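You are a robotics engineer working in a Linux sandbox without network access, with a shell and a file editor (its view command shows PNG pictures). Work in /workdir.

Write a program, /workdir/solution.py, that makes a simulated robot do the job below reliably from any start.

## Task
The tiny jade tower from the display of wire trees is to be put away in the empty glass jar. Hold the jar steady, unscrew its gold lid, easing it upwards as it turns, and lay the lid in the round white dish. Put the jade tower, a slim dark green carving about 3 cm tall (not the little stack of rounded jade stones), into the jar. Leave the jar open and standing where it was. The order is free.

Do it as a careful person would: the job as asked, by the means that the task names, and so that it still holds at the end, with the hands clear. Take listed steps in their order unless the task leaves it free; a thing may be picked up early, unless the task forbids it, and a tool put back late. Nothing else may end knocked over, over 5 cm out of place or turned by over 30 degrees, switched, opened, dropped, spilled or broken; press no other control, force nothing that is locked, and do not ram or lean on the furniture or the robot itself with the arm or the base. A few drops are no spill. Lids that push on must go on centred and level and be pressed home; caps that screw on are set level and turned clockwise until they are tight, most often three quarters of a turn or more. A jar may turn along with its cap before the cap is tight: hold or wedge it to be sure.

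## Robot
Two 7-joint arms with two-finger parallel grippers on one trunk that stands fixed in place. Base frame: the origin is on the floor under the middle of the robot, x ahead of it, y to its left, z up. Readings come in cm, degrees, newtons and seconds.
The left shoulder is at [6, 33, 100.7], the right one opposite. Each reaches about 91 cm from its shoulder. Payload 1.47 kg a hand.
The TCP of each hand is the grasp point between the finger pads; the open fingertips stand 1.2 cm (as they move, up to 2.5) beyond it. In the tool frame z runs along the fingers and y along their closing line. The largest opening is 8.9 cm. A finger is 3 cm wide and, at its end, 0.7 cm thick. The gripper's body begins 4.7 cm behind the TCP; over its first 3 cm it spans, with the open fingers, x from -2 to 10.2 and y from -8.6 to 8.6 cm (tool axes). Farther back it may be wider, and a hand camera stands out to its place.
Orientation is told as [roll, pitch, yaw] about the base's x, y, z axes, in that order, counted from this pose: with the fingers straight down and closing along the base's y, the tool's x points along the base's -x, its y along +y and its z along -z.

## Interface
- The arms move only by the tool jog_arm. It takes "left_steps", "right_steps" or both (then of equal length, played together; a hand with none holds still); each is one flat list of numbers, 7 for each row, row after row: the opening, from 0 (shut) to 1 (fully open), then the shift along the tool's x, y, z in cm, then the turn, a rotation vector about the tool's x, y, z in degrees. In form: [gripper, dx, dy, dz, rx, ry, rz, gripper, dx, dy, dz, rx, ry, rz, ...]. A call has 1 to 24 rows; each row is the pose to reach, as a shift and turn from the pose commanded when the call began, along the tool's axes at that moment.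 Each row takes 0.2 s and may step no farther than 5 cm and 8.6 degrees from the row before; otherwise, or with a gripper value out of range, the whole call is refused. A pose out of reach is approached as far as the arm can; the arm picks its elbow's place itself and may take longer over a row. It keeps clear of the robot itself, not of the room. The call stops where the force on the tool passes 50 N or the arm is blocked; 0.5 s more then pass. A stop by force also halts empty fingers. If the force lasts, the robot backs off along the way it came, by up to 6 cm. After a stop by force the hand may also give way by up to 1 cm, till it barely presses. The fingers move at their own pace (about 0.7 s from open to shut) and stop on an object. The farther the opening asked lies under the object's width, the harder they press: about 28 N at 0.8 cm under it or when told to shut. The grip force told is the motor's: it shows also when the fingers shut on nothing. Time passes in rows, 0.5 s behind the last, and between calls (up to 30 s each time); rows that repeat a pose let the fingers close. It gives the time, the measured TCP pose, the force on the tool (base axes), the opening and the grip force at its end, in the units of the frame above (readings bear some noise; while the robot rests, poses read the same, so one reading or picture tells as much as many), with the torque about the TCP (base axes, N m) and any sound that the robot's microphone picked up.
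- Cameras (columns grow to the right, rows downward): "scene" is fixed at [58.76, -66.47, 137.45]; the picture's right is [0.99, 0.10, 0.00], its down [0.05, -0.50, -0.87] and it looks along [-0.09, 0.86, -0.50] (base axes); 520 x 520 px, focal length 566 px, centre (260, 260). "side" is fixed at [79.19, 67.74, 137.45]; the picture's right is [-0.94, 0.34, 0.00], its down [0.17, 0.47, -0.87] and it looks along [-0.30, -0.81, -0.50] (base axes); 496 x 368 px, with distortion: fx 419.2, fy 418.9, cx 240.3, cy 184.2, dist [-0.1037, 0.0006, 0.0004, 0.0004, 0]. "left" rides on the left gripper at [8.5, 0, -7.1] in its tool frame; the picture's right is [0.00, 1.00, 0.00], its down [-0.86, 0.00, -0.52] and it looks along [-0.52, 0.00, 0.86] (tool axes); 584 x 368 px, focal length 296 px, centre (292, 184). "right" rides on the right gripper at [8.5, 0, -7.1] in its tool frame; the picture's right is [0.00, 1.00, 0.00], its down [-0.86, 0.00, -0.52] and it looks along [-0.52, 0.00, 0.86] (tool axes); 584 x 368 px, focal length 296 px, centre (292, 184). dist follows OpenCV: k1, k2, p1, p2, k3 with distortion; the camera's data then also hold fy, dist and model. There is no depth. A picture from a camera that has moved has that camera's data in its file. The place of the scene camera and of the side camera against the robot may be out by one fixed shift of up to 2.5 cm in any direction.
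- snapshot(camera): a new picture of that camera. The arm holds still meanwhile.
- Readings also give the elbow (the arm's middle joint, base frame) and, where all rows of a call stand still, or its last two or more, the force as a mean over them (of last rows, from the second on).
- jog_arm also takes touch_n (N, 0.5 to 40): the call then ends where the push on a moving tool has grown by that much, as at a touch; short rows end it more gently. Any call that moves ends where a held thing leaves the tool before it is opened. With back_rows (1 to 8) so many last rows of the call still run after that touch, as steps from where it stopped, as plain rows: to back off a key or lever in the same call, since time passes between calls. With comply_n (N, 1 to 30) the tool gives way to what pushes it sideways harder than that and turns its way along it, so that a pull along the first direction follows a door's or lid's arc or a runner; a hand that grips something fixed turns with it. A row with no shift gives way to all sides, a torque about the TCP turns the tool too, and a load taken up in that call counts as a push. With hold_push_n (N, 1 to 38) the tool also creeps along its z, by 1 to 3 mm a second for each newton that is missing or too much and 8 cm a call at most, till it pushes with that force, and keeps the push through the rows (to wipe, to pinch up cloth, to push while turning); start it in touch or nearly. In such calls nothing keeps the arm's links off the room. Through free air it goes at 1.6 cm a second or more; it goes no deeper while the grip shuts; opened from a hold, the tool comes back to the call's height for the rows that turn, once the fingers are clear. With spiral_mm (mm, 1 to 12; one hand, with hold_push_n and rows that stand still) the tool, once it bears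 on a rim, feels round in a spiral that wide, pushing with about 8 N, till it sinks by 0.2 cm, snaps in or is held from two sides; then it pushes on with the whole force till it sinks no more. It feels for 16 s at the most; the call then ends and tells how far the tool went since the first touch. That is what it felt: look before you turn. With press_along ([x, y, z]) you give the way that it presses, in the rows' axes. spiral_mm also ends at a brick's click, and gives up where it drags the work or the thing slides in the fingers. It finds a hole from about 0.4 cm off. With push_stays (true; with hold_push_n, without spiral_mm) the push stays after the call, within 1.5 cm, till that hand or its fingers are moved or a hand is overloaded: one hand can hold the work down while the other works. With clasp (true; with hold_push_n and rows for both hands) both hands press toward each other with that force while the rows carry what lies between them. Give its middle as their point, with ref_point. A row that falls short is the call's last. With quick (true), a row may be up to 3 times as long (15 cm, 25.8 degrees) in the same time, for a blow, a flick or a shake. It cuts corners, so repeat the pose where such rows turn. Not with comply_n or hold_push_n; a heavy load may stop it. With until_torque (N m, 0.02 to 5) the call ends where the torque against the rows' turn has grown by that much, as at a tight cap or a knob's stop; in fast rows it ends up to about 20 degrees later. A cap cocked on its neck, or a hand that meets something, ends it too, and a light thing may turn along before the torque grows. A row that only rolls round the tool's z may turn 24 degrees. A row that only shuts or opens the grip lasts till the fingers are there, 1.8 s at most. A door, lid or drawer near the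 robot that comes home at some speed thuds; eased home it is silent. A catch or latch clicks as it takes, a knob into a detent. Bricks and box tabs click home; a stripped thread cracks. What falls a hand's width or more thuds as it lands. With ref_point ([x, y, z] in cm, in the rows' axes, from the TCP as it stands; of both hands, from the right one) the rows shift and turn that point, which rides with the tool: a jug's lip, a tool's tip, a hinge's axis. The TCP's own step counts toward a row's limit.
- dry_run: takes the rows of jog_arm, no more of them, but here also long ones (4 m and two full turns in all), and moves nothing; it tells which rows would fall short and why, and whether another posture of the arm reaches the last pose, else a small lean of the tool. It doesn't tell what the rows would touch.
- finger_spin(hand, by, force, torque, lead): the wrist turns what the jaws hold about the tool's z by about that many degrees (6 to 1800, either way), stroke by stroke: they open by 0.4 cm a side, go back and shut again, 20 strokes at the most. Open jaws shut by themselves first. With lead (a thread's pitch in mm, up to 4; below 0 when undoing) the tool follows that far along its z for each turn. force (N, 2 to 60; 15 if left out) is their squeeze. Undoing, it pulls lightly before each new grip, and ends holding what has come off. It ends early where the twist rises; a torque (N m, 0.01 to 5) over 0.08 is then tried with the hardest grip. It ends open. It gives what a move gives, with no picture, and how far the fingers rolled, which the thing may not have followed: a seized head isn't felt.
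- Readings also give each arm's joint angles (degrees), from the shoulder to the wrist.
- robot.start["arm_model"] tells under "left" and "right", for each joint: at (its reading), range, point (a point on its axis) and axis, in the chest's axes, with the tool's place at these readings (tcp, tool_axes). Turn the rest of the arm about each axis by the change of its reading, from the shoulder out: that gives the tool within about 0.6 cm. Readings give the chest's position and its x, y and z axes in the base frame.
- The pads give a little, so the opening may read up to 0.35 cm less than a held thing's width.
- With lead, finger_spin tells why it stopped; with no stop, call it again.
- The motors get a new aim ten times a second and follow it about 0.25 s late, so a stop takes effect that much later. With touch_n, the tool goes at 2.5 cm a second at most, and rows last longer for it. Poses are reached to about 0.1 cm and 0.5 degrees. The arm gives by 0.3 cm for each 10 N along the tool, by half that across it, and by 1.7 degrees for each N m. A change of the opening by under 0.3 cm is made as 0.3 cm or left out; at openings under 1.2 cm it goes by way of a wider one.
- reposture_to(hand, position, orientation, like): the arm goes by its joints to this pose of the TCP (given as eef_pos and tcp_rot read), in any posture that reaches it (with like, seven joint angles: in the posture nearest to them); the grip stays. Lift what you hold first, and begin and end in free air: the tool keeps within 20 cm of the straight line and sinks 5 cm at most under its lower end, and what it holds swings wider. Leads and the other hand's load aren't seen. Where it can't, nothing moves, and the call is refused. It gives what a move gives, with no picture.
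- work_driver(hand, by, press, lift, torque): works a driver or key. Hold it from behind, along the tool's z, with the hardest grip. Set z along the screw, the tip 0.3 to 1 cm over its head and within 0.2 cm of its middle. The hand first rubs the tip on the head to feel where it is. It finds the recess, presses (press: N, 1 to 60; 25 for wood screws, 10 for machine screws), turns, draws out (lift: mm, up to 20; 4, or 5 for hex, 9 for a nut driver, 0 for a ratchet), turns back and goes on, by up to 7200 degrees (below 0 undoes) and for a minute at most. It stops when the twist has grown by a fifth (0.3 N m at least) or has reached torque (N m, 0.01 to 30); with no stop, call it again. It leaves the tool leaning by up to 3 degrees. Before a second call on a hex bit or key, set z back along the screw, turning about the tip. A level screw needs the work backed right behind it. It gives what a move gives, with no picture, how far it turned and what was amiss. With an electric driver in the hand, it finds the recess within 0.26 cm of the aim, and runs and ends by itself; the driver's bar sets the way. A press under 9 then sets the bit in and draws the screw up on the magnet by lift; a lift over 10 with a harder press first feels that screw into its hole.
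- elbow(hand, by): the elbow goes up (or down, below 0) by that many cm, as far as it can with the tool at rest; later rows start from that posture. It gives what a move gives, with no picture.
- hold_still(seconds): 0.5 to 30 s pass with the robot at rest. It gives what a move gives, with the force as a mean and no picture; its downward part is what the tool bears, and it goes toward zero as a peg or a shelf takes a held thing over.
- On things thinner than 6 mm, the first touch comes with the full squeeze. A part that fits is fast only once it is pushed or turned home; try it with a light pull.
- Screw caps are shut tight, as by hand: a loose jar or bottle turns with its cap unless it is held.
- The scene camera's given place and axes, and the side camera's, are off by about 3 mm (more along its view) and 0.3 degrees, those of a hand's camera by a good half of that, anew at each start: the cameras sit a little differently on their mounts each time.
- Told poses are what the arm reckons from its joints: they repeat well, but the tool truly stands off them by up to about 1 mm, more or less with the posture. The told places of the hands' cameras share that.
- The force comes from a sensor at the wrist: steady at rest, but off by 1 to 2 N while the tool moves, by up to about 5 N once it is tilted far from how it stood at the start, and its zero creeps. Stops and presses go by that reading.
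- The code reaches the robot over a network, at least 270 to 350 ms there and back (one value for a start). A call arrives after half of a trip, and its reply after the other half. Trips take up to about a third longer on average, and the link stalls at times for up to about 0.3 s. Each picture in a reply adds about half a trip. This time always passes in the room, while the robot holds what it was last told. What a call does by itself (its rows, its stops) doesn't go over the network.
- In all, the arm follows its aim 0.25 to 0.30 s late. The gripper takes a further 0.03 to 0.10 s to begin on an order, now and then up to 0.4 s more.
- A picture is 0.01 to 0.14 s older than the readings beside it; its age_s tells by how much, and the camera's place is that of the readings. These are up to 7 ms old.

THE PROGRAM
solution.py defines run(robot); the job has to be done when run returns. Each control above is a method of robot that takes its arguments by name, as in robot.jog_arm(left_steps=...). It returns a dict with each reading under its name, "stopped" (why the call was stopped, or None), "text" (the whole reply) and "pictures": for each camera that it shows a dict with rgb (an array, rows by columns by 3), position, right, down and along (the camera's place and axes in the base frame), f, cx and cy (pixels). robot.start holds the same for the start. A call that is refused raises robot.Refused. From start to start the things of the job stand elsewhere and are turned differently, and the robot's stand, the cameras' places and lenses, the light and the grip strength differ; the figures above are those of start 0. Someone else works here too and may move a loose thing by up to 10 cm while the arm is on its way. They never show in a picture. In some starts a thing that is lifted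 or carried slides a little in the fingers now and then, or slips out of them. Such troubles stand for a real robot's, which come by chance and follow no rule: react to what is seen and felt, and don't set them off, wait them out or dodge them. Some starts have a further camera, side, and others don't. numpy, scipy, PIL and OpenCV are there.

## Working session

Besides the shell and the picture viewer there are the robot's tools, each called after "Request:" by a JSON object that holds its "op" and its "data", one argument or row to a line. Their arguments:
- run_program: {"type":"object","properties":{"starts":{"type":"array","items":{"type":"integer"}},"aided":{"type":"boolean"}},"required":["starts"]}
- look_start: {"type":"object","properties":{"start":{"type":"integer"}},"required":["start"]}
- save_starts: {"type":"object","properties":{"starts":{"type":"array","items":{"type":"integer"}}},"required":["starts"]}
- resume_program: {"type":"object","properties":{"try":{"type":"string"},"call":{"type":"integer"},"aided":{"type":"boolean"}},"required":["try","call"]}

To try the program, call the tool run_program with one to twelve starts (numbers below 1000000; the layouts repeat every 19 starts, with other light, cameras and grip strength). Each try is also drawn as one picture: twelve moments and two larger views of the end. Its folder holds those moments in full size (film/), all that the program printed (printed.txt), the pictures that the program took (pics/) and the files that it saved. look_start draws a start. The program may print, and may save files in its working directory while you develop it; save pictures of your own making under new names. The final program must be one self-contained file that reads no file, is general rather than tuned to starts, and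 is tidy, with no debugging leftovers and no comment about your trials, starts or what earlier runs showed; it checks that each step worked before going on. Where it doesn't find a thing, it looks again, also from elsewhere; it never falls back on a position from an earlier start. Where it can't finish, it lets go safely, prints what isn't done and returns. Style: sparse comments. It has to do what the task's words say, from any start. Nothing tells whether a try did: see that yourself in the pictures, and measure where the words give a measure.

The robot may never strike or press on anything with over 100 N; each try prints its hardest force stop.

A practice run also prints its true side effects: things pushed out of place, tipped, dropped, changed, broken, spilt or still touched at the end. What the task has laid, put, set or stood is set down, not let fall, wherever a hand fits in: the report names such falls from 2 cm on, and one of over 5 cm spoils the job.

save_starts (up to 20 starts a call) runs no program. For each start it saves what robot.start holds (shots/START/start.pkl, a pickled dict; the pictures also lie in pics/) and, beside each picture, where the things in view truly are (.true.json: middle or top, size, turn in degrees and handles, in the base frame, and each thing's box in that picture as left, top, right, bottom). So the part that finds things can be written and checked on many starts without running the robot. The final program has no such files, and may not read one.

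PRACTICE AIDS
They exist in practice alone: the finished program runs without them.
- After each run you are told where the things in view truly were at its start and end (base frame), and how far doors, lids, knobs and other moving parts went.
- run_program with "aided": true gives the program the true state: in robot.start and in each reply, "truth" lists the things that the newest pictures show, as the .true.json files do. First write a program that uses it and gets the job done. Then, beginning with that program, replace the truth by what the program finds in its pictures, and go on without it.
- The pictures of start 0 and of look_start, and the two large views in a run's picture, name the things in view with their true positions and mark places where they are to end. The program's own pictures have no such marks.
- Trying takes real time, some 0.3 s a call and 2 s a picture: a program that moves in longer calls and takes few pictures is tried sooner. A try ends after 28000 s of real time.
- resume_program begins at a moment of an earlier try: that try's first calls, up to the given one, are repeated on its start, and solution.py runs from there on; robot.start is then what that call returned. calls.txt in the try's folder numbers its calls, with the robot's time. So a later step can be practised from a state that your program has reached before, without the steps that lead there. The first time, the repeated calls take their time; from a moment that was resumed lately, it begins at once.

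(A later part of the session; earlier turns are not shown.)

Request:
{"op": "run_program", "data": {
  "starts": [0,2,3,4,5,6,7,8,9,10,11,12],
  "aided": true
}}

```text
start 0: the program ran to its end; ended at 141 s after 83 calls; force stops 0; side effects: none; picture: runs/009_start0/film.png
truly, at the start (base frame, cm): empty bead jar middle [61.3, -8.2, 82.6], turned 67.0 degrees; bead dish middle [61.8, 18.7, 80.6], turned -165.0 degrees; jade carving middle [77.0, -5.8, 85.4], turned -90.0 degrees; lid of the empty bead jar middle [61.3, -8.2, 86.9], turned 67.0 degrees
truly, at the end (base frame, cm): empty bead jar middle [61.3, -7.9, 82.6], turned 66.0 degrees; bead dish middle [61.6, 18.7, 80.6], turned -165.0 degrees; jade carving middle [60.3, -7.0, 80.0], turned -85.0 degrees; white pitted pebble middle [76.8, -5.9, 82.2], turned -90.0 degrees; coiled wire willow middle [79.7, -7.9, 90.3], turned -90.0 degrees; bead lavender pot middle [75.7, 2.3, 83.3], turned -90.0 degrees; amber chip tree middle [79.4, 8.1, 86.2], turned -90.0 degrees; garnet chip tree middle [76.2, 15.9, 82.1], turned -90.0 degrees; lid of the empty bead jar middle [61.6, 18.8, 79.4], turned -15.0 degrees; blue crystal tree middle [87.8, 2.2, 84.6], turned -90.0 degrees; trailing bead plant middle [75.3, 55.3, 83.7], turned -90.0 degrees; purple bead wisteria middle [93.9, -7.6, 85.0], turned -90.0 degrees; crooked copper tree middle [86.2, 13.8, 84.5], turned -90.0 degrees; black chip tree middle [82.6, 21.3, 83.8], turned -90.0 degrees; brown chip sapling middle [89.3, 9.9, 81.4], turned -90.0 degrees; flat copper tree middle [75.8, 43.9, 82.1], turned -90.0 degrees
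swing left [-29.  -0.  -0. 102.   0.  78.  56.] 0.0
swing right [  33.  -12.   -7.  144.  126.   43. -143.] 0.0
held 5.95 27.9 [24.0, 30.7, -13.0, 128.1, 137.3, 67.3, -159.9]
SHORT left [61.3 -8.2 95. ] 12.57 4.1  [26.0, 57.2, 11.4, 21.1, -10.0, 101.9, 50.3]
turn 5.21 [1.6, -3.1, -0.5] [-0.03, -0.06, -0.01] None [37.6, 51.4, -1.9, 53.7, 1.8, 74.7, 122.1]
pull 0.05 [0.3, -1.1, -0.7] stopped in row 5 (left hand): the force 
turn 5.25 [0.4, 0.1, -1.1] [0.02, -0.03, -0.04] None [38.1, 51.9, -3.0, 52.6, 2.5, 75.7, 121.9]
pull 0.23 [-0.1, 0.4, -1.7] stopped in row 5 (left hand): the force 
turn 5.25 [0.2, 2.4, 0.4] [0.07, 0.12, -0.03] None [38.7, 52.2, -4.0, 51.9, 3.1, 76.3, 122.0]
pull 0.17 [-0.2, 1.6, -1.2] stopped in row 5 (left hand): the force 
turn 5.14 [-0.9, 1.7, 0.5] [-0.01, -0.04, 0.01] None [39.2, 52.0, -4.9, 52.1, 3.5, 76.1, 121.6]
pull 1.24 [-0.1, 0.0, 0.0] 
lid gap 5.14
lid gap 5.14 [61.7, 18.8, 89.9] 1
lid gap 5.14 [61.7, 18.8, 84.9] 1
set [61.81, 18.64, 81.9] 5.14 [0.8, 0.3, 0.5]
MOVED lid in dish lid of the empty bead jar [61.7, 18.8, 84.9] -> [61.6, 18.8, 79.4] 0
swing right [  31.   -5.   -4.  115.   -8.   57. -149.] 0.0
tower gap 1.29 [30.4, 43.0, -9.9, 83.2, -16.3, 24.4, -141.9]
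tower gap 1.29 [69.9, -5.8, 91.5] 1
tower gap 1.29 [61.3, -7.9, 92.9] 8 [29.5, 10.9, -3.6, 114.8, -12.8, 31.0, -153.7]
tower gap 1.29 [61.3, -7.9, 90.2] 8 [29.1, 13.1, -3.5, 116.8, -13.1, 26.5, -152.9]
MOVED after jade carving [61.3, -7.9, 87.5] -> [60.3, -7.0, 80.0] 42

start 2: the program ran to its end; ended at 143 s after 83 calls; force stops 0; side effects: none; picture: runs/009_start2/film.png
truly, at the start (base frame, cm): empty bead jar middle [52.4, 19.7, 82.6], turned 151.0 degrees; bead dish middle [56.1, 41.0, 80.6], turned -129.0 degrees; jade carving middle [77.0, -10.8, 85.4], turned -90.0 degrees; lid of the empty bead jar middle [52.4, 19.7, 86.9], turned 151.0 degrees; small bead plant middle [74.2, 21.5, 81.5], turned -90.0 degrees
truly, at the end (base frame, cm): empty bead jar middle [52.4, 19.9, 82.6], turned 151.0 degrees; bead dish middle [56.1, 41.0, 80.6], turned -129.0 degrees; jade carving middle [51.0, 20.3, 80.0], turned -50.0 degrees; lid of the empty bead jar middle [56.1, 41.0, 79.4], turned 69.0 degrees; small bead plant middle [74.2, 21.5, 81.5], turned -90.0 degrees; garnet chip tree middle [76.2, 10.9, 82.1], turned -90.0 degrees; little copper tree middle [76.1, 29.7, 82.0], turned -90.0 degrees; black chip tree middle [82.6, 16.3, 83.8], turned -90.0 degrees; amber chip tree middle [79.4, 3.1, 86.2], turned -90.0 degrees; trailing bead plant middle [75.3, 50.3, 83.7], turned -90.0 degrees; flat copper tree middle [75.8, 38.9, 82.1], turned -90.0 degrees; bead lavender pot middle [75.7, -2.7, 83.3], turned -90.0 degrees; bronze bead tree middle [84.8, 26.3, 82.0], turned -90.0 degrees; crooked copper tree middle [86.2, 8.8, 84.5], turned -90.0 degrees; lacy copper tree middle [80.1, 61.1, 84.6], turned -90.0 degrees;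 lime bead wisteria middle [86.2, 35.6, 85.0], turned -90.0 degrees
swing left [-29.  -0.  -0. 102.  -0.  78.  56.] 0.0
swing right [  33.  -12.   -7.  144.  126.   43. -143.] 0.0
held 5.96 27.9 [41.4, 41.7, -2.8, 105.9, 134.9, 56.3, -156.3]
turn 5.24 [0.2, 0.0, -0.5] [-0.06, -0.08, -0.04] None [12.1, 7.6, 4.0, 121.5, -0.8, 50.6, 127.2]
pull 0.07 [0.0, -0.2, -2.0] stopped in row 4 (left hand): the force 
turn 5.2 [0.7, 1.8, 0.1] [-0.02, -0.05, -0.03] None [12.5, 7.7, 3.6, 121.0, -0.4, 51.4, 126.8]
pull 0.18 [0.2, 0.6, -1.2] stopped in row 4 (left hand): the force 
turn 5.24 [0.4, 2.4, -0.4] [-0.04, -0.04, -0.03] None [12.9, 7.6, 3.2, 120.9, -0.5, 51.7, 127.1]
pull 0.19 [0.0, 1.2, -1.6] stopped in row 4 (left hand): the force 
turn 5.24 [-0.4, 2.2, 0.2] [0.01, 0.0, 0.0] None [13.3, 7.4, 2.9, 120.7, -0.8, 52.0, 127.5]
pull 1.23 [0.3, -0.2, -0.5] 
lid gap 5.24
lid gap 5.24 [56.1, 41.0, 89.8] 1
lid gap 5.24 [56.0, 41.0, 84.9] 1
set [56.11, 41.03, 81.92] 5.24 [-0.4, 0.2, 0.4]
MOVED lid in dish lid of the empty bead jar [56.0, 41.0, 84.9] -> [56.1, 41.0, 79.4] 0
swing right [  31.   -5.   -4.  115.   -9.   57. -149.] 0.0
tower gap 1.28 [25.6, 39.3, -8.6, 89.4, -15.0, 21.1, -146.9]
tower gap 1.28 [70.0, -10.8, 91.3] 0
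tower gap 1.28 [52.3, 19.9, 92.9] 0 [49.1, 25.1, 1.2, 98.8, -21.9, 25.7, -146.6]
tower gap 1.28 [52.5, 19.8, 90.1] 0 [49.3, 27.4, 0.3, 100.1, -23.7, 22.0, -144.6]
MOVED after jade carving [52.4, 19.9, 87.4] -> [51.0, 20.3, 80.0] 40

start 3: the program ran to its end; ended at 145 s after 83 calls; force stops 0; side effects: none; picture: runs/009_start3/film.png
truly, at the start (base frame, cm): empty bead jar middle [53.1, 0.9, 82.6], turned -83.0 degrees; bead dish middle [67.4, 24.3, 80.6], turned -95.0 degrees; jade carving middle [82.0, -5.8, 85.4], turned -90.0 degrees; lid of the empty bead jar middle [53.1, 0.9, 86.9], turned -83.0 degrees
truly, at the end (base frame, cm): empty bead jar middle [52.9, 1.0, 82.6], turned -83.0 degrees; bead dish middle [67.3, 24.3, 80.6], turned -95.0 degrees; jade carving middle [53.1, 1.0, 80.0], turned -102.0 degrees; bead lavender pot middle [80.7, 2.3, 83.3], turned -90.0 degrees; lid of the empty bead jar middle [67.3, 24.4, 79.4], turned -161.0 degrees; white pitted pebble middle [81.8, -5.9, 82.2], turned -90.0 degrees; amber chip tree middle [84.4, 8.1, 86.2], turned -90.0 degrees; garnet chip tree middle [81.2, 15.9, 82.1], turned -90.0 degrees; coiled wire willow middle [84.7, -7.9, 90.3], turned -90.0 degrees; small bead plant middle [79.2, 26.5, 81.5], turned -90.0 degrees; black chip tree middle [87.6, 21.3, 83.8], turned -90.0 degrees; blue crystal tree middle [92.8, 2.2, 84.6], turned -90.0 degrees; crooked copper tree middle [91.2, 13.8, 84.5], turned -90.0 degrees; trailing bead plant middle [80.3, 55.3, 83.7], turned -90.0 degrees; brown chip sapling middle [94.3, 9.9, 81.4], turned -90.0 degrees; little copper tree middle [81.1, 34.7, 82.0], turned -90.0 degrees
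swing left [-29.  -0.   0. 102.  -0.  78.  56.] 0.0
swing right [  33.  -12.   -7.  144.  126.   43. -143.] 0.0
held 6.12 28.2 [30.1, 27.5, -8.4, 133.1, 136.4, 67.8, -163.5]
turn 5.24 [0.5, -0.1, -0.3] [-0.05, 0.03, -0.03] None [31.7, 23.3, 2.9, 99.5, -1.2, 57.1, 132.9]
pull 0.06 [0.3, 0.2, -0.9] stopped in row 4 (left hand): the force 
turn 5.24 [1.2, -0.2, 0.0] [-0.01, -0.01, -0.03] None [32.6, 23.3, 1.9, 99.3, -0.9, 57.4, 132.8]
pull 0.14 [0.6, 0.2, -0.3] stopped in row 4 (left hand): the force 
turn 5.17 [0.8, 2.6, 0.1] [-0.06, -0.04, -0.03] None [33.4, 23.2, 1.1, 99.1, -0.9, 57.9, 132.6]
pull 0.19 [0.4, 1.0, -0.3] stopped in row 5 (left hand): the force 
turn 5.19 [-0.4, 2.0, 0.2] [0.01, -0.02, 0.0] None [33.9, 22.8, 0.4, 99.4, -0.4, 57.7, 132.3]
pull 1.14 [-0.2, 0.0, 0.2] 
lid gap 5.19
lid gap 5.17 [67.4, 24.4, 90.0] 0
lid gap 5.17 [67.4, 24.4, 85.1] 0
set [67.42, 24.28, 81.84] 5.17 [-0.4, 0.5, 1.1]
MOVED lid in dish lid of the empty bead jar [67.4, 24.4, 85.1] -> [67.3, 24.4, 79.4] 0
swing right [  31.   -5.   -4.  115.   -8.   57. -149.] 0.0
tower gap 1.27 [25.4, 53.6, -5.9, 64.1, -13.8, 32.5, -147.3]
tower gap 1.27 [74.9, -5.9, 91.3] 1
tower gap 1.25 [53.0, 1.3, 92.9] 8 [35.1, 6.5, 2.6, 120.4, -14.6, 29.8, -152.1]
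tower gap 1.25 [53.0, 1.2, 90.1] 8 [35.0, 8.9, 2.3, 122.4, -16.6, 25.5, -150.1]
MOVED after jade carving [53.0, 1.1, 87.4] -> [53.1, 1.2, 80.0] 4

start 4: the program ran to its end; ended at 135 s after 83 calls; force stops 0; side effects: none; picture: runs/009_start4/film.png
truly, at the start (base frame, cm): empty bead jar middle [56.3, 12.3, 82.6], turned 141.0 degrees; bead dish middle [45.6, 32.4, 80.6], turned 132.0 degrees; jade carving middle [77.0, -5.8, 85.4], turned -90.0 degrees; lid of the empty bead jar middle [56.3, 12.3, 86.9], turned 141.0 degrees
truly, at the end (base frame, cm): empty bead jar middle [56.4, 12.4, 82.6], turned 141.0 degrees; bead dish middle [45.6, 32.4, 80.6], turned 131.0 degrees; jade carving middle [55.2, 13.3, 80.0], turned -64.0 degrees; garnet chip tree middle [76.2, 15.9, 82.1], turned -90.0 degrees; amber chip tree middle [79.4, 8.1, 86.2], turned -90.0 degrees; bead lavender pot middle [75.7, 2.3, 83.3], turned -90.0 degrees; lid of the empty bead jar middle [45.6, 32.4, 79.4], turned 59.0 degrees; small bead plant middle [74.2, 26.4, 81.5], turned -90.0 degrees; black chip tree middle [82.6, 21.3, 83.8], turned -90.0 degrees; white pitted pebble middle [76.8, -5.9, 82.2], turned -90.0 degrees; crooked copper tree middle [86.2, 13.8, 84.5], turned -90.0 degrees; coiled wire willow middle [79.7, -7.9, 90.3], turned -90.0 degrees; trailing bead plant middle [75.3, 55.3, 83.7], turned -90.0 degrees; little copper tree middle [76.1, 34.6, 82.0], turned -90.0 degrees; blue crystal tree middle [87.8, 2.1, 84.6], turned -90.0 degrees; bronze bead tree middle [84.8, 31.3, 82.0], turned -90.0 degrees
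swing left [-29.  -0.  -0. 102.  -0.  78.  56.] 0.0
swing right [  33.  -12.   -7.  144.  126.   43. -143.] 0.0
held 6.04 28.0 [36.2, 38.6, -5.2, 112.1, 135.8, 59.6, -157.3]
turn 5.21 [-2.0, 0.6, -1.2] [0.14, 0.03, -0.04] None [18.2, 18.8, 4.4, 106.3, -1.5, 55.0, 127.0]
pull 0.29 [-1.8, 1.2, -0.7] stopped in row 5 (left hand): the force 
turn 5.21 [0.8, -0.2, -0.5] [-0.01, 0.05, -0.04] None [19.4, 18.9, 3.2, 106.0, -1.0, 55.3, 127.0]
pull 0.17 [-0.2, -0.1, -0.9] stopped in row 4 (left hand): the force 
turn 5.25 [0.2, 0.3, -0.5] [0.01, 0.04, -0.06] None [20.3, 18.6, 2.2, 106.1, -0.7, 55.3, 126.8]
pull 0.07 [0.3, 0.0, -0.8] stopped in row 4 (left hand): the force 
turn 5.25 [-1.7, 1.7, 0.3] [0.04, 0.01, -0.01] None [21.3, 18.6, 1.2, 105.9, -0.6, 55.6, 126.8]
pull 1.22 [-0.2, 0.2, 0.0] 
lid gap 5.25
lid gap 5.25 [45.5, 32.3, 90.1] 1
lid gap 5.25 [45.7, 32.4, 85.1] 1
set [45.61, 32.42, 81.87] 5.25 [-0.8, -0.3, 0.9]
MOVED lid in dish lid of the empty bead jar [45.7, 32.4, 85.1] -> [45.6, 32.4, 79.4] 0
swing right [  31.   -5.   -4.  115.   -9.   57. -149.] 0.0
tower gap 1.29 [29.6, 42.8, -8.8, 83.2, -17.9, 24.9, -140.8]
tower gap 1.29 [70.1, -5.8, 91.4] 1
tower gap 1.29 [56.4, 12.5, 93.0] 1 [45.2, 20.7, -2.0, 105.1, -21.1, 24.0, -146.3]
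tower gap 1.29 [56.5, 12.4, 90.0] 0 [44.9, 23.1, -2.5, 106.9, -22.6, 19.4, -144.9]
MOVED after jade carving [56.5, 12.5, 87.5] -> [55.2, 13.3, 80.0] 40

start 5: the program ran to its end; ended at 133 s after 83 calls; force stops 0; side effects: none; picture: runs/009_start5/film.png
truly, at the start (base frame, cm): empty bead jar middle [40.4, 27.3, 82.6], turned -1.0 degrees; bead dish middle [48.1, 46.9, 80.6], turned 163.0 degrees; jade carving middle [77.0, -0.8, 85.4], turned -90.0 degrees; lid of the empty bead jar middle [40.4, 27.3, 86.9], turned -1.0 degrees
truly, at the end (base frame, cm): empty bead jar middle [40.5, 27.5, 82.6], turned -1.0 degrees; bead dish middle [48.1, 46.9, 80.6], turned 162.0 degrees; jade carving middle [39.1, 27.5, 79.9], turned -29.0 degrees; lid of the empty bead jar middle [48.0, 46.9, 79.4], turned -80.0 degrees; trailing bead plant middle [75.3, 60.3, 83.7], turned -90.0 degrees; flat copper tree middle [75.8, 48.9, 82.1], turned -90.0 degrees; small bead plant middle [74.2, 31.4, 81.5], turned -90.0 degrees; garnet chip tree middle [76.2, 20.9, 82.1], turned -90.0 degrees; little copper tree middle [76.1, 39.6, 82.0], turned -90.0 degrees; lacy copper tree middle [80.1, 71.1, 84.6], turned -90.0 degrees; mixed chip tree middle [86.0, 58.3, 84.3], turned -90.0 degrees; bead lavender pot middle [75.7, 7.3, 83.3], turned -90.0 degrees; black chip tree middle [82.6, 26.3, 83.8], turned -90.0 degrees; amber chip tree middle [79.4, 13.1, 86.2], turned -90.0 degrees
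swing left [-29.  -0.  -0. 102.   0.  78.  56.] 0.0
swing right [  33.  -12.   -7.  144.  126.   43. -143.] 0.0
held 6.17 27.9 [47.7, 40.8, 3.0, 107.6, 133.8, 54.9, -158.9]
turn 5.21 [-2.4, 0.0, -1.5] [0.0, 0.07, -0.05] None [-20.8, -19.1, 29.8, 147.6, 12.3, 50.1, 122.0]
pull 0.19 [-1.9, 0.3, -0.9] stopped in row 5 (left hand): the force 
turn 5.24 [0.4, 0.1, -0.4] [-0.03, 0.01, -0.04] None [-19.8, -19.1, 28.8, 147.7, 12.0, 50.0, 122.0]
pull 0.18 [0.1, -0.3, -1.4] stopped in row 4 (left hand): the force 
turn 5.24 [-0.2, 0.3, -0.5] [0.03, 0.04, -0.04] None [-19.2, -19.2, 28.2, 147.6, 11.7, 50.3, 122.5]
pull 0.14 [-0.5, -0.1, -0.5] stopped in row 4 (left hand): the force 
turn 5.15 [-0.9, 1.7, -0.6] [0.06, 0.03, 0.01] None [-18.4, -19.6, 27.6, 147.9, 11.5, 50.0, 122.8]
pull 1.2 [0.1, 0.1, -0.1] 
lid gap 5.15
lid gap 5.15 [48.1, 47.0, 90.1] 0
lid gap 5.12 [48.0, 46.9, 85.9] 0
set [48.07, 46.88, 81.79] 5.12 [0.0, -0.2, 0.7]
MOVED lid in dish lid of the empty bead jar [48.0, 46.9, 85.9] -> [48.0, 46.9, 79.4] 0
swing right [  31.   -5.   -4.  115.   -9.   57. -149.] 0.0
tower gap 1.27 [32.7, 47.5, -8.1, 74.7, -19.0, 29.7, -137.4]
tower gap 1.27 [70.1, -0.9, 91.4] 1
tower gap 1.27 [40.6, 27.6, 93.0] 1 [55.8, 24.3, 6.6, 99.6, -26.0, 26.5, -143.5]
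tower gap 1.27 [40.5, 27.5, 90.0] 0 [56.8, 26.3, 5.0, 101.7, -29.2, 22.2, -140.7]
MOVED after jade carving [40.5, 27.5, 87.6] -> [39.1, 27.5, 79.9] 49

start 6: the program ran to its end; ended at 145 s after 83 calls; force stops 0; side effects: none; picture: runs/009_start6/film.png
truly, at the start (base frame, cm): empty bead jar middle [65.6, 2.4, 82.6], turned -34.0 degrees; bead dish middle [48.1, 25.6, 80.6], turned 40.0 degrees; jade carving middle [77.0, -5.8, 85.4], turned -90.0 degrees; lid of the empty bead jar middle [65.6, 2.4, 86.9], turned -34.0 degrees
truly, at the end (base frame, cm): empty bead jar middle [65.6, 2.5, 82.6], turned -38.0 degrees; bead dish middle [48.0, 25.6, 80.6], turned 40.0 degrees; jade carving middle [64.5, 3.4, 80.0], turned -69.0 degrees; bead lavender pot middle [75.7, 2.3, 83.3], turned -90.0 degrees; amber chip tree middle [79.4, 8.1, 86.2], turned -90.0 degrees; white pitted pebble middle [76.8, -5.9, 82.2], turned -90.0 degrees; garnet chip tree middle [76.2, 15.9, 82.1], turned -90.0 degrees; coiled wire willow middle [79.7, -7.9, 90.3], turned -90.0 degrees; blue crystal tree middle [87.8, 2.1, 84.6], turned -90.0 degrees; black chip tree middle [82.6, 21.3, 83.8], turned -90.0 degrees; crooked copper tree middle [86.2, 13.8, 84.5], turned -90.0 degrees; small bead plant middle [74.2, 26.4, 81.5], turned -90.0 degrees; brown chip sapling middle [89.3, 9.9, 81.4], turned -90.0 degrees; purple bead wisteria middle [93.9, -7.6, 85.0], turned -90.0 degrees; lid of the empty bead jar middle [48.0, 25.6, 79.4], turned -114.0 degrees; trailing bead plant middle [75.3, 55.3, 83.7], turned -90.0 degrees
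swing left [-29.  -0.  -0. 102.  -0.  78.  56.] 0.0
swing right [  33.  -12.   -7.  144.  126.   43. -143.] 0.0
held 6.16 27.9 [29.5, 41.0, -10.1, 108.5, 136.8, 60.1, -154.2]
SHORT left [65.6  2.4 95. ] 11.33 1.6  [18.3, 56.3, 6.4, 22.8, -5.7, 100.8, 45.1]
turn 5.2 [-0.7, 1.2, 0.2] [-0.03, -0.05, -0.02] None [30.9, 45.7, -6.5, 63.6, 5.1, 71.2, 117.4]
pull 0.14 [-0.5, 0.8, -1.2] stopped in row 4 (left hand): the force 
turn 5.24 [-0.7, 1.0, -1.0] [0.13, 0.07, -0.02] None [31.6, 45.2, -7.3, 64.4, 5.3, 70.6, 117.6]
pull 0.14 [-0.8, 1.4, -1.2] stopped in row 5 (left hand): the force 
turn 5.2 [-0.2, 1.0, -0.2] [0.16, 0.11, -0.04] None [31.9, 45.0, -7.9, 64.6, 5.8, 70.5, 117.0]
pull 0.19 [-0.3, 1.0, -1.8] stopped in row 4 (left hand): the force 
turn 5.16 [-0.2, 1.3, 0.1] [0.03, 0.02, -0.01] None [31.8, 45.7, -8.2, 63.1, 6.5, 71.9, 116.9]
pull 1.17 [0.1, -0.2, 0.0] 
lid gap 5.16
lid gap 5.16 [48.0, 25.5, 89.8] 0
lid gap 5.16 [48.1, 25.6, 85.0] 0
set [48.15, 25.55, 81.88] 5.16 [-0.2, 0.1, -0.1]
MOVED lid in dish lid of the empty bead jar [48.1, 25.6, 85.0] -> [48.0, 25.6, 79.4] 0
swing right [  31.   -5.   -4.  115.   -8.   57. -149.] 0.0
tower gap 1.28 [30.0, 42.9, -9.2, 83.0, -16.6, 25.2, -142.3]
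tower gap 1.28 [70.1, -5.7, 91.4] 0
tower gap 1.28 [65.8, 2.7, 92.9] 0 [36.5, 23.6, -4.8, 101.3, -17.9, 24.3, -148.9]
tower gap 1.28 [65.7, 2.6, 90.1] 0 [36.7, 25.7, -5.6, 103.1, -19.4, 20.5, -147.0]
MOVED after jade carving [65.6, 2.6, 87.4] -> [64.4, 3.4, 80.0] 42

start 7: the program ran to its end; ended at 137 s after 83 calls; force stops 0; side effects: none; picture: runs/009_start7/film.png
truly, at the start (base frame, cm): empty bead jar middle [41.3, 14.8, 82.6], turned 112.0 degrees; bead dish middle [55.6, 33.2, 80.6], turned -49.0 degrees; jade carving middle [77.0, -5.8, 85.4], turned -90.0 degrees; lid of the empty bead jar middle [41.3, 14.8, 86.9], turned 112.0 degrees
truly, at the end (base frame, cm): empty bead jar middle [41.3, 14.9, 82.6], turned 113.0 degrees; bead dish middle [55.6, 33.2, 80.6], turned -50.0 degrees; jade carving middle [53.8, 4.6, 78.6], turned -153.0 degrees; lid of the empty bead jar middle [55.7, 33.2, 79.4], turned 32.0 degrees; small bead plant middle [74.2, 26.4, 81.5], turned -90.0 degrees; garnet chip tree middle [76.2, 15.9, 82.1], turned -90.0 degrees; trailing bead plant middle [75.3, 55.3, 83.7], turned -90.0 degrees; bead lavender pot middle [75.7, 2.3, 83.3], turned -90.0 degrees; amber chip tree middle [79.4, 8.1, 86.2], turned -90.0 degrees; little copper tree middle [76.1, 34.6, 82.0], turned -90.0 degrees; black chip tree middle [82.6, 21.3, 83.8], turned -90.0 degrees; flat copper tree middle [75.8, 43.9, 82.1], turned -90.0 degrees; lacy copper tree middle [80.1, 66.1, 84.6], turned -90.0 degrees; white pitted pebble middle [76.8, -5.9, 82.2], turned -90.0 degrees; bronze bead tree middle [84.8, 31.3, 82.0], turned -90.0 degrees; crooked copper tree middle [86.2, 13.8, 84.5], turned -90.0 degrees
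swing left [-29.  -0.  -0. 102.   0.  78.  56.] 0.0
swing right [  33.  -12.   -7.  144.  126.   43. -143.] 0.0
held 6.17 27.8 [41.3, 29.0, -1.3, 130.0, 135.1, 64.9, -164.3]
turn 5.24 [-2.2, 0.3, 0.9] [0.07, 0.12, -0.05] None [-1.4, -8.5, 28.2, 138.9, 5.5, 49.0, 138.7]
pull 0.04 [-1.5, 0.3, -1.8] stopped in row 4 (left hand): the force 
turn 5.24 [-0.6, 0.5, -0.1] [0.01, 0.04, -0.04] None [-1.0, -8.6, 27.9, 138.9, 5.2, 48.9, 138.8]
pull 0.13 [-0.6, 0.8, -1.3] stopped in row 4 (left hand): the force 
turn 5.16 [-0.9, 0.9, 0.1] [-0.01, 0.02, -0.04] None [-0.4, -8.5, 27.2, 138.6, 5.3, 49.5, 138.6]
pull 0.21 [-0.2, 0.4, -1.4] stopped in row 4 (left hand): the force 
turn 5.21 [-0.6, 1.3, -0.4] [0.03, 0.03, 0.0] None [-0.1, -8.8, 26.9, 138.7, 5.5, 49.3, 138.5]
pull 1.16 [0.0, -0.3, -0.2] 
lid gap 5.21
lid gap 5.21 [55.5, 33.3, 89.9] 1
lid gap 5.21 [55.6, 33.2, 84.8] 1
set [55.68, 33.15, 81.85] 5.21 [-0.2, 0.0, 0.4]
MOVED lid in dish lid of the empty bead jar [55.6, 33.2, 84.8] -> [55.7, 33.2, 79.4] 0
swing right [  31.   -5.   -4.  115.   -8.   57. -149.] 0.0
tower gap 1.27 [30.1, 43.0, -9.4, 82.8, -16.1, 25.0, -142.6]
tower gap 1.27 [70.0, -5.8, 91.3] 0
SHORT right [40.6 14.4 95.3] 9.15 10.7 stopped in row 11 (right hand): the held thing left the tool; the commanded pose is now th [43.3, 10.1, 3.4, 117.4, -20.6, 28.3, -145.7]
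tower gap 0.0 [53.8, 4.6, 78.6] 91 [43.3, 10.1, 3.4, 117.4, -20.6, 28.3, -145.7]
tower gap 0.0 [53.8, 4.6, 78.6] 91 [46.1, 11.2, 9.0, 119.6, -19.1, 26.4, -148.5]

start 8: the program ran to its end; ended at 136 s after 83 calls; force stops 0; side effects: none; picture: runs/009_start8/film.png
truly, at the start (base frame, cm): empty bead jar middle [55.0, 11.2, 82.6], turned 28.0 degrees; bead dish middle [62.7, 42.7, 80.6], turned -111.0 degrees; jade carving middle [82.0, -5.8, 85.4], turned -90.0 degrees; lid of the empty bead jar middle [55.0, 11.2, 86.9], turned 28.0 degrees
truly, at the end (base frame, cm): empty bead jar middle [55.0, 11.4, 82.6], turned 27.0 degrees; bead dish middle [62.7, 42.7, 80.6], turned -111.0 degrees; jade carving middle [53.7, 12.2, 80.0], turned -65.0 degrees; garnet chip tree middle [81.2, 15.9, 82.1], turned -90.0 degrees; lid of the empty bead jar middle [62.7, 42.6, 79.4], turned -52.0 degrees; bead lavender pot middle [80.7, 2.3, 83.3], turned -90.0 degrees; amber chip tree middle [84.4, 8.1, 86.2], turned -90.0 degrees; small bead plant middle [79.2, 26.4, 81.5], turned -90.0 degrees; white pitted pebble middle [81.8, -5.9, 82.2], turned -90.0 degrees; black chip tree middle [87.6, 21.3, 83.8], turned -90.0 degrees; trailing bead plant middle [80.3, 55.3, 83.7], turned -90.0 degrees; coiled wire willow middle [84.7, -7.9, 90.3], turned -90.0 degrees; little copper tree middle [81.1, 34.6, 82.0], turned -90.0 degrees; crooked copper tree middle [91.2, 13.8, 84.5], turned -90.0 degrees; flat copper tree middle [80.8, 43.9, 82.1], turned -90.0 degrees; blue crystal tree middle [92.8, 2.1, 84.6], turned -90.0 degrees
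swing left [-29.  -0.   0. 102.  -0.  78.  56.] 0.0
swing right [  33.  -12.   -7.  144.  126.   43. -143.] 0.0
held 6.04 27.6 [36.1, 36.4, -5.6, 116.2, 135.9, 61.3, -158.0]
turn 5.19 [-0.3, 0.7, -0.8] [-0.04, 0.0, -0.03] None [21.8, 17.3, 2.3, 108.5, -0.4, 54.2, 128.2]
pull 0.14 [-0.5, 1.2, -1.5] stopped in row 5 (left hand): the force 
turn 5.23 [1.2, -1.1, -0.4] [-0.08, -0.06, -0.03] None [22.6, 17.2, 1.5, 108.4, -0.4, 54.5, 128.5]
pull 0.17 [0.8, -0.5, -1.0] stopped in row 4 (left hand): the force 
turn 5.19 [0.3, 1.2, 0.5] [0.01, 0.07, -0.02] None [23.2, 17.2, 0.8, 107.9, -0.3, 55.2, 128.2]
pull 0.18 [0.0, 0.9, -1.4] stopped in row 5 (left hand): the force 
turn 5.15 [-0.6, 1.3, 0.0] [0.01, -0.04, 0.01] None [23.9, 16.9, 0.2, 108.1, -0.3, 55.0, 128.5]
pull 1.13 [-0.5, -0.1, -0.2] 
lid gap 5.15
lid gap 5.15 [62.6, 42.9, 90.0] 0
lid gap 5.15 [62.6, 42.9, 85.0] 0
set [62.72, 42.75, 81.84] 5.15 [-0.3, -0.2, 0.9]
MOVED lid in dish lid of the empty bead jar [62.6, 42.9, 85.0] -> [62.7, 42.6, 79.4] 0
swing right [  31.   -5.   -4.  115.   -8.   57. -149.] 0.0
tower gap 1.29 [26.2, 53.7, -6.9, 64.3, -13.4, 32.2, -146.8]
tower gap 1.29 [75.1, -5.8, 91.4] 0
tower gap 1.29 [55.0, 11.4, 92.9] 0 [45.8, 17.7, -2.8, 109.7, -21.7, 22.3, -145.5]
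tower gap 1.29 [55.0, 11.6, 90.2] 0 [46.1, 20.2, -3.5, 110.9, -23.7, 18.4, -143.5]
MOVED after jade carving [55.0, 11.5, 87.5] -> [53.7, 12.2, 80.0] 41

start 9: the program ran to its end; ended at 137 s after 83 calls; force stops 0; side effects: none; picture: runs/009_start9/film.png
truly, at the start (base frame, cm): empty bead jar middle [58.3, 25.1, 82.6], turned -102.0 degrees; bead dish middle [49.3, 45.8, 80.6], turned -17.0 degrees; jade carving middle [77.0, -0.8, 85.4], turned -90.0 degrees; lid of the empty bead jar middle [58.3, 25.1, 86.9], turned -102.0 degrees
truly, at the end (base frame, cm): empty bead jar middle [58.2, 25.2, 82.6], turned -101.0 degrees; bead dish middle [49.3, 45.7, 80.6], turned -17.0 degrees; jade carving middle [56.7, 25.5, 80.0], turned -68.0 degrees; garnet chip tree middle [76.2, 20.9, 82.1], turned -90.0 degrees; small bead plant middle [74.2, 31.4, 81.5], turned -90.0 degrees; lid of the empty bead jar middle [49.3, 45.7, 79.4], turned 178.0 degrees; black chip tree middle [82.6, 26.3, 83.8], turned -90.0 degrees; amber chip tree middle [79.4, 13.1, 86.2], turned -90.0 degrees; bead lavender pot middle [75.7, 7.3, 83.3], turned -90.0 degrees; little copper tree middle [76.1, 39.6, 82.0], turned -90.0 degrees; bronze bead tree middle [84.8, 36.3, 82.0], turned -90.0 degrees; crooked copper tree middle [86.2, 18.8, 84.5], turned -90.0 degrees; flat copper tree middle [75.8, 48.9, 82.1], turned -90.0 degrees; white pitted pebble middle [76.8, -0.9, 82.2], turned -90.0 degrees; trailing bead plant middle [75.3, 60.3, 83.7], turned -90.0 degrees; gold wire tree middle [91.3, 31.2, 87.0], turned -90.0 degrees
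swing left [-29.  -0.  -0. 102.  -0.  78.  56.] 0.0
swing right [  33.  -12.   -7.  144.  126.   43. -143.] 0.0
held 6.16 27.8 [41.0, 53.7, -1.0, 83.9, 130.5, 48.3, -147.6]
turn 5.25 [-0.9, 1.4, -0.4] [-0.02, 0.04, -0.03] None [9.6, 15.8, -1.1, 110.5, 0.5, 53.6, 118.3]
pull 0.17 [-0.7, 1.0, -1.6] stopped in row 4 (left hand): the force 
turn 5.21 [-1.5, 1.1, 0.4] [0.07, -0.02, -0.05] None [10.4, 15.7, -2.0, 110.5, 0.6, 53.7, 118.2]
pull 0.24 [-0.4, 0.4, -1.3] stopped in row 5 (left hand): the force 
turn 5.21 [-0.5, 1.3, 0.8] [0.0, -0.03, -0.04] None [11.2, 15.6, -2.8, 110.5, 0.8, 53.7, 118.0]
pull 0.21 [-0.6, 1.2, -1.3] stopped in row 4 (left hand): the force 
turn 5.25 [-0.4, 0.5, 0.2] [0.02, -0.07, 0.0] None [11.9, 15.8, -3.6, 109.9, 1.2, 54.5, 118.4]
pull 1.27 [0.1, 0.1, -0.1] 
lid gap 5.25
lid gap 5.25 [49.3, 45.9, 90.2] 0
lid gap 5.25 [49.3, 45.8, 85.2] 0
set [49.32, 45.77, 81.9] 5.25 [0.0, 0.2, 0.9]
MOVED lid in dish lid of the empty bead jar [49.3, 45.8, 85.2] -> [49.3, 45.7, 79.4] 0
swing right [  31.   -5.   -4.  115.   -8.   57. -149.] 0.0
tower gap 1.29 [33.4, 47.5, -9.1, 74.6, -17.6, 29.9, -137.7]
tower gap 1.29 [70.1, -0.8, 91.4] 1
tower gap 1.29 [58.1, 25.2, 92.7] 0 [46.8, 41.4, 4.8, 73.0, -21.7, 35.4, -149.4]
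tower gap 1.29 [58.2, 25.2, 90.0] 1 [46.4, 43.2, 4.8, 74.4, -22.0, 32.4, -148.6]
MOVED after jade carving [58.2, 25.2, 87.5] -> [56.7, 25.5, 80.0] 40

start 10: the program ran to its end; ended at 137 s after 83 calls; force stops 0; side effects: none; picture: runs/009_start10/film.png
truly, at the start (base frame, cm): empty bead jar middle [41.3, 21.5, 82.6], turned -100.0 degrees; bead dish middle [47.2, 43.9, 80.6], turned -147.0 degrees; jade carving middle [77.0, -10.8, 85.4], turned -90.0 degrees; lid of the empty bead jar middle [41.3, 21.5, 86.9], turned -100.0 degrees
truly, at the end (base frame, cm): empty bead jar middle [41.5, 21.6, 82.6], turned -103.0 degrees; bead dish middle [47.1, 43.8, 80.6], turned -147.0 degrees; jade carving middle [63.6, -5.4, 78.6], turned -155.0 degrees; lid of the empty bead jar middle [47.1, 43.8, 79.4], turned 175.0 degrees; trailing bead plant middle [75.3, 50.3, 83.7], turned -90.0 degrees; small bead plant middle [74.2, 21.4, 81.5], turned -90.0 degrees; lacy copper tree middle [80.1, 61.1, 84.6], turned -90.0 degrees; garnet chip tree middle [76.2, 10.9, 82.1], turned -90.0 degrees; little copper tree middle [76.1, 29.6, 82.0], turned -90.0 degrees; flat copper tree middle [75.8, 38.9, 82.1], turned -90.0 degrees; mixed chip tree middle [86.0, 48.3, 84.3], turned -90.0 degrees; black chip tree middle [82.6, 16.3, 83.8], turned -90.0 degrees
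swing left [-29.  -0.  -0. 102.   0.  78.  56.] 0.0
swing right [  33.  -12.   -7.  144.  126.   43. -143.] 0.0
held 6.12 27.7 [43.2, 35.2, 2.5, 117.9, 134.3, 58.8, -162.2]
turn 5.2 [-0.4, -0.2, -0.2] [-0.03, 0.04, -0.03] None [-7.8, -13.6, 25.4, 143.8, 7.8, 48.8, 131.1]
pull 0.15 [-0.9, 0.1, -0.9] stopped in row 4 (left hand): the force 
turn 5.15 [-0.1, 0.7, 0.5] [0.02, 0.02, -0.04] None [-7.4, -13.7, 24.9, 143.5, 7.7, 49.4, 130.7]
pull 0.08 [0.0, 0.7, -0.6] stopped in row 4 (left hand): the force 
turn 5.25 [-0.5, 0.6, 0.2] [-0.01, 0.02, -0.05] None [-7.2, -14.0, 24.8, 143.7, 7.7, 49.3, 131.2]
pull 0.09 [-0.4, 0.5, -0.9] stopped in row 4 (left hand): the force 
turn 5.25 [0.1, 0.5, 0.5] [-0.09, 0.01, -0.01] None [-7.0, -14.2, 24.5, 143.8, 7.8, 49.2, 130.8]
pull 1.25 [0.4, 0.6, 0.1] 
lid gap 5.2
lid gap 5.2 [47.2, 43.9, 90.0] 1
lid gap 5.2 [47.1, 43.9, 85.0] 1
set [47.26, 43.87, 81.85] 5.2 [-0.2, 0.9, 0.6]
MOVED lid in dish lid of the empty bead jar [47.1, 43.9, 85.0] -> [47.1, 43.8, 79.4] 0
swing right [  31.   -5.   -4.  115.   -8.   57. -149.] 0.0
tower gap 1.27 [26.8, 39.3, -10.0, 89.7, -14.9, 21.0, -146.5]
tower gap 1.27 [70.0, -10.8, 91.5] 1
SHORT right [40.6 20.8 95.2] 27.41 27.5 stopped in row 7 (right hand): the held thing left the tool; the commanded pose is now the [39.1, 14.5, -6.2, 115.4, -25.9, 20.5, -139.1]
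tower gap 0.0 [63.6, -5.4, 78.6] 91 [39.1, 14.5, -6.2, 115.4, -25.9, 20.5, -139.1]
tower gap 0.0 [63.6, -5.4, 78.6] 91 [51.2, 18.7, 6.7, 112.6, -32.2, 19.6, -137.6]

start 11: the program ran to its end; ended at 133 s after 83 calls; force stops 0; side effects: none; picture: runs/009_start11/film.png
truly, at the start (base frame, cm): empty bead jar middle [53.2, -2.6, 82.6], turned 18.0 degrees; bead dish middle [47.9, 46.9, 80.6], turned 143.0 degrees; jade carving middle [77.0, -5.8, 85.4], turned -90.0 degrees; lid of the empty bead jar middle [53.2, -2.6, 86.9], turned 18.0 degrees
truly, at the end (base frame, cm): empty bead jar middle [53.3, -2.4, 82.6], turned 18.0 degrees; bead dish middle [47.9, 46.9, 80.6], turned 142.0 degrees; jade carving middle [52.5, -1.3, 79.9], turned -100.0 degrees; bead lavender pot middle [75.7, 2.3, 83.3], turned -90.0 degrees; white pitted pebble middle [76.8, -5.9, 82.2], turned -90.0 degrees; amber chip tree middle [79.4, 8.1, 86.2], turned -90.0 degrees; coiled wire willow middle [79.7, -7.9, 90.3], turned -90.0 degrees; garnet chip tree middle [76.2, 15.9, 82.1], turned -90.0 degrees; lid of the empty bead jar middle [47.9, 46.9, 79.4], turned -61.0 degrees; blue crystal tree middle [87.8, 2.1, 84.6], turned -90.0 degrees; black chip tree middle [82.6, 21.3, 83.8], turned -90.0 degrees; crooked copper tree middle [86.2, 13.8, 84.5], turned -90.0 degrees; small bead plant middle [74.2, 26.4, 81.5], turned -90.0 degrees; trailing bead plant middle [75.3, 55.3, 83.7], turned -90.0 degrees; brown chip sapling middle [89.3, 9.9, 81.4], turned -90.0 degrees; purple bead wisteria middle [93.9, -7.6, 85.0], turned -90.0 degrees
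swing left [-29.  -0.  -0. 102.  -0.  78.  56.] 0.0
swing right [  33.  -12.   -7.  144.  126.   43. -143.] 0.0
held 6.05 27.9 [28.9, 25.8, -10.9, 136.8, 135.9, 70.0, -163.8]
turn 5.2 [-2.0, -0.1, 0.9] [0.02, -0.09, -0.06] None [32.1, 27.2, 5.9, 93.7, -3.1, 59.1, 133.7]
pull 0.11 [-1.2, 0.4, -1.3] stopped in row 5 (left hand): the force 
turn 5.25 [-0.2, -0.3, -0.3] [0.02, -0.01, -0.03] None [33.3, 27.3, 4.5, 93.2, -2.3, 59.7, 133.2]
pull 0.18 [-0.1, 0.1, -1.1] stopped in row 4 (left hand): the force 
turn 5.2 [0.3, 1.0, -0.3] [-0.03, 0.09, -0.02] None [34.4, 27.5, 3.2, 92.5, -1.5, 60.5, 133.2]
pull 0.16 [0.2, 0.6, -1.3] stopped in row 5 (left hand): the force 
turn 5.15 [-0.1, 0.5, 0.4] [-0.01, 0.01, 0.0] None [35.3, 27.0, 2.1, 93.2, -1.3, 59.8, 132.5]
pull 1.23 [-0.1, 0.2, 0.1] 
lid gap 5.15
lid gap 5.15 [47.9, 47.0, 89.9] 0
lid gap 5.15 [47.9, 47.0, 84.9] 0
set [47.89, 46.82, 81.88] 5.15 [-0.2, 0.0, 1.0]
MOVED lid in dish lid of the empty bead jar [47.9, 47.0, 84.9] -> [47.9, 46.9, 79.4] 0
swing right [  31.   -5.   -4.  115.   -8.   57. -149.] 0.0
tower gap 1.28 [29.8, 42.9, -9.0, 82.9, -17.1, 25.2, -141.4]
tower gap 1.28 [70.1, -5.8, 91.5] 0
tower gap 1.25 [53.3, -2.4, 92.8] 8 [34.6, 3.2, 0.0, 124.7, -14.8, 28.9, -151.8]
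tower gap 1.25 [53.4, -2.4, 90.1] 8 [34.4, 5.8, -0.3, 126.4, -16.7, 24.7, -150.0]
MOVED after jade carving [53.3, -2.4, 87.5] -> [52.5, -1.3, 80.0] 44

start 12: the program ran to its end; ended at 150 s after 83 calls; force stops 0; side effects: none; picture: runs/009_start12/film.png
truly, at the start (base frame, cm): empty bead jar middle [43.0, 2.5, 82.6], turned 168.0 degrees; bead dish middle [45.1, 48.0, 80.6], turned 21.0 degrees; jade carving middle [77.0, -5.8, 85.4], turned -90.0 degrees; lid of the empty bead jar middle [43.0, 2.5, 86.9], turned 168.0 degrees
truly, at the end (base frame, cm): empty bead jar middle [42.9, 2.6, 82.6], turned 170.0 degrees; bead dish middle [45.1, 48.0, 80.6], turned 21.0 degrees; jade carving middle [42.2, 1.5, 79.9], turned -65.0 degrees; lid of the empty bead jar middle [45.1, 48.0, 79.4], turned 86.0 degrees; bead lavender pot middle [75.7, 2.3, 83.3], turned -90.0 degrees; garnet chip tree middle [76.2, 15.9, 82.1], turned -90.0 degrees; white pitted pebble middle [76.8, -5.9, 82.2], turned -90.0 degrees; amber chip tree middle [79.4, 8.1, 86.2], turned -90.0 degrees; trailing bead plant middle [75.3, 55.3, 83.7], turned -90.0 degrees; small bead plant middle [74.2, 26.4, 81.5], turned -90.0 degrees; coiled wire willow middle [79.7, -7.9, 90.3], turned -90.0 degrees; black chip tree middle [82.6, 21.3, 83.8], turned -90.0 degrees; flat copper tree middle [75.8, 43.9, 82.1], turned -90.0 degrees; lacy copper tree middle [80.1, 66.1, 84.6], turned -90.0 degrees; crooked copper tree middle [86.2, 13.8, 84.5], turned -90.0 degrees; blue crystal tree middle [87.8, 2.1, 84.6], turned -90.0 degrees
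swing left [-29.  -0.  -0. 102.  -0.  78.  56.] 0.0
swing right [  33.  -12.   -7.  144.  126.   43. -143.] 0.0
held 6.12 27.9 [34.4, 21.2, -8.4, 145.6, 133.2, 73.2, -168.0]
turn 5.16 [0.9, -0.8, 0.7] [0.01, -0.01, -0.03] None [23.8, 7.5, 16.0, 121.9, -2.8, 50.9, 147.1]
pull 0.03 [0.6, -0.5, -0.7] stopped in row 4 (left hand): the force 
turn 5.19 [0.3, 0.0, 0.1] [-0.01, -0.03, -0.04] None [24.3, 7.3, 15.4, 121.9, -2.5, 50.9, 146.9]
pull 0.09 [0.3, 0.7, -0.1] stopped in row 4 (left hand): the force 
turn 5.25 [2.0, 0.1, -0.1] [-0.01, -0.05, -0.04] None [24.8, 7.2, 14.9, 121.9, -2.0, 51.1, 146.8]
pull 0.18 [0.9, 0.3, 0.0] stopped in row 4 (left hand): the force 
turn 5.19 [-1.0, 2.2, 1.0] [0.01, 0.0, -0.01] None [25.4, 7.2, 14.4, 121.5, -2.2, 51.8, 147.0]
pull 1.2 [0.1, 0.0, 0.3] 
lid gap 5.19
lid gap 5.19 [45.0, 47.9, 89.9] 0
lid gap 5.19 [45.1, 47.9, 84.8] 0
set [45.11, 47.98, 81.87] 5.19 [0.0, 0.3, 1.2]
MOVED lid in dish lid of the empty bead jar [45.1, 47.9, 84.8] -> [45.1, 48.0, 79.4] 0
swing right [  31.   -5.   -4.  115.   -8.   57. -149.] 0.0
tower gap 1.28 [29.3, 43.0, -8.2, 82.4, -18.4, 26.1, -140.4]
tower gap 1.28 [70.1, -5.8, 91.4] 2
tower gap 1.28 [43.0, 2.6, 92.9] 8 [42.6, -6.1, 2.9, 135.1, -13.8, 27.7, -152.7]
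tower gap 1.28 [43.1, 2.7, 90.0] 8 [41.8, -2.9, 3.3, 136.8, -17.8, 22.8, -148.7]
MOVED after jade carving [43.0, 2.7, 87.5] -> [42.2, 1.4, 80.0] 44
```

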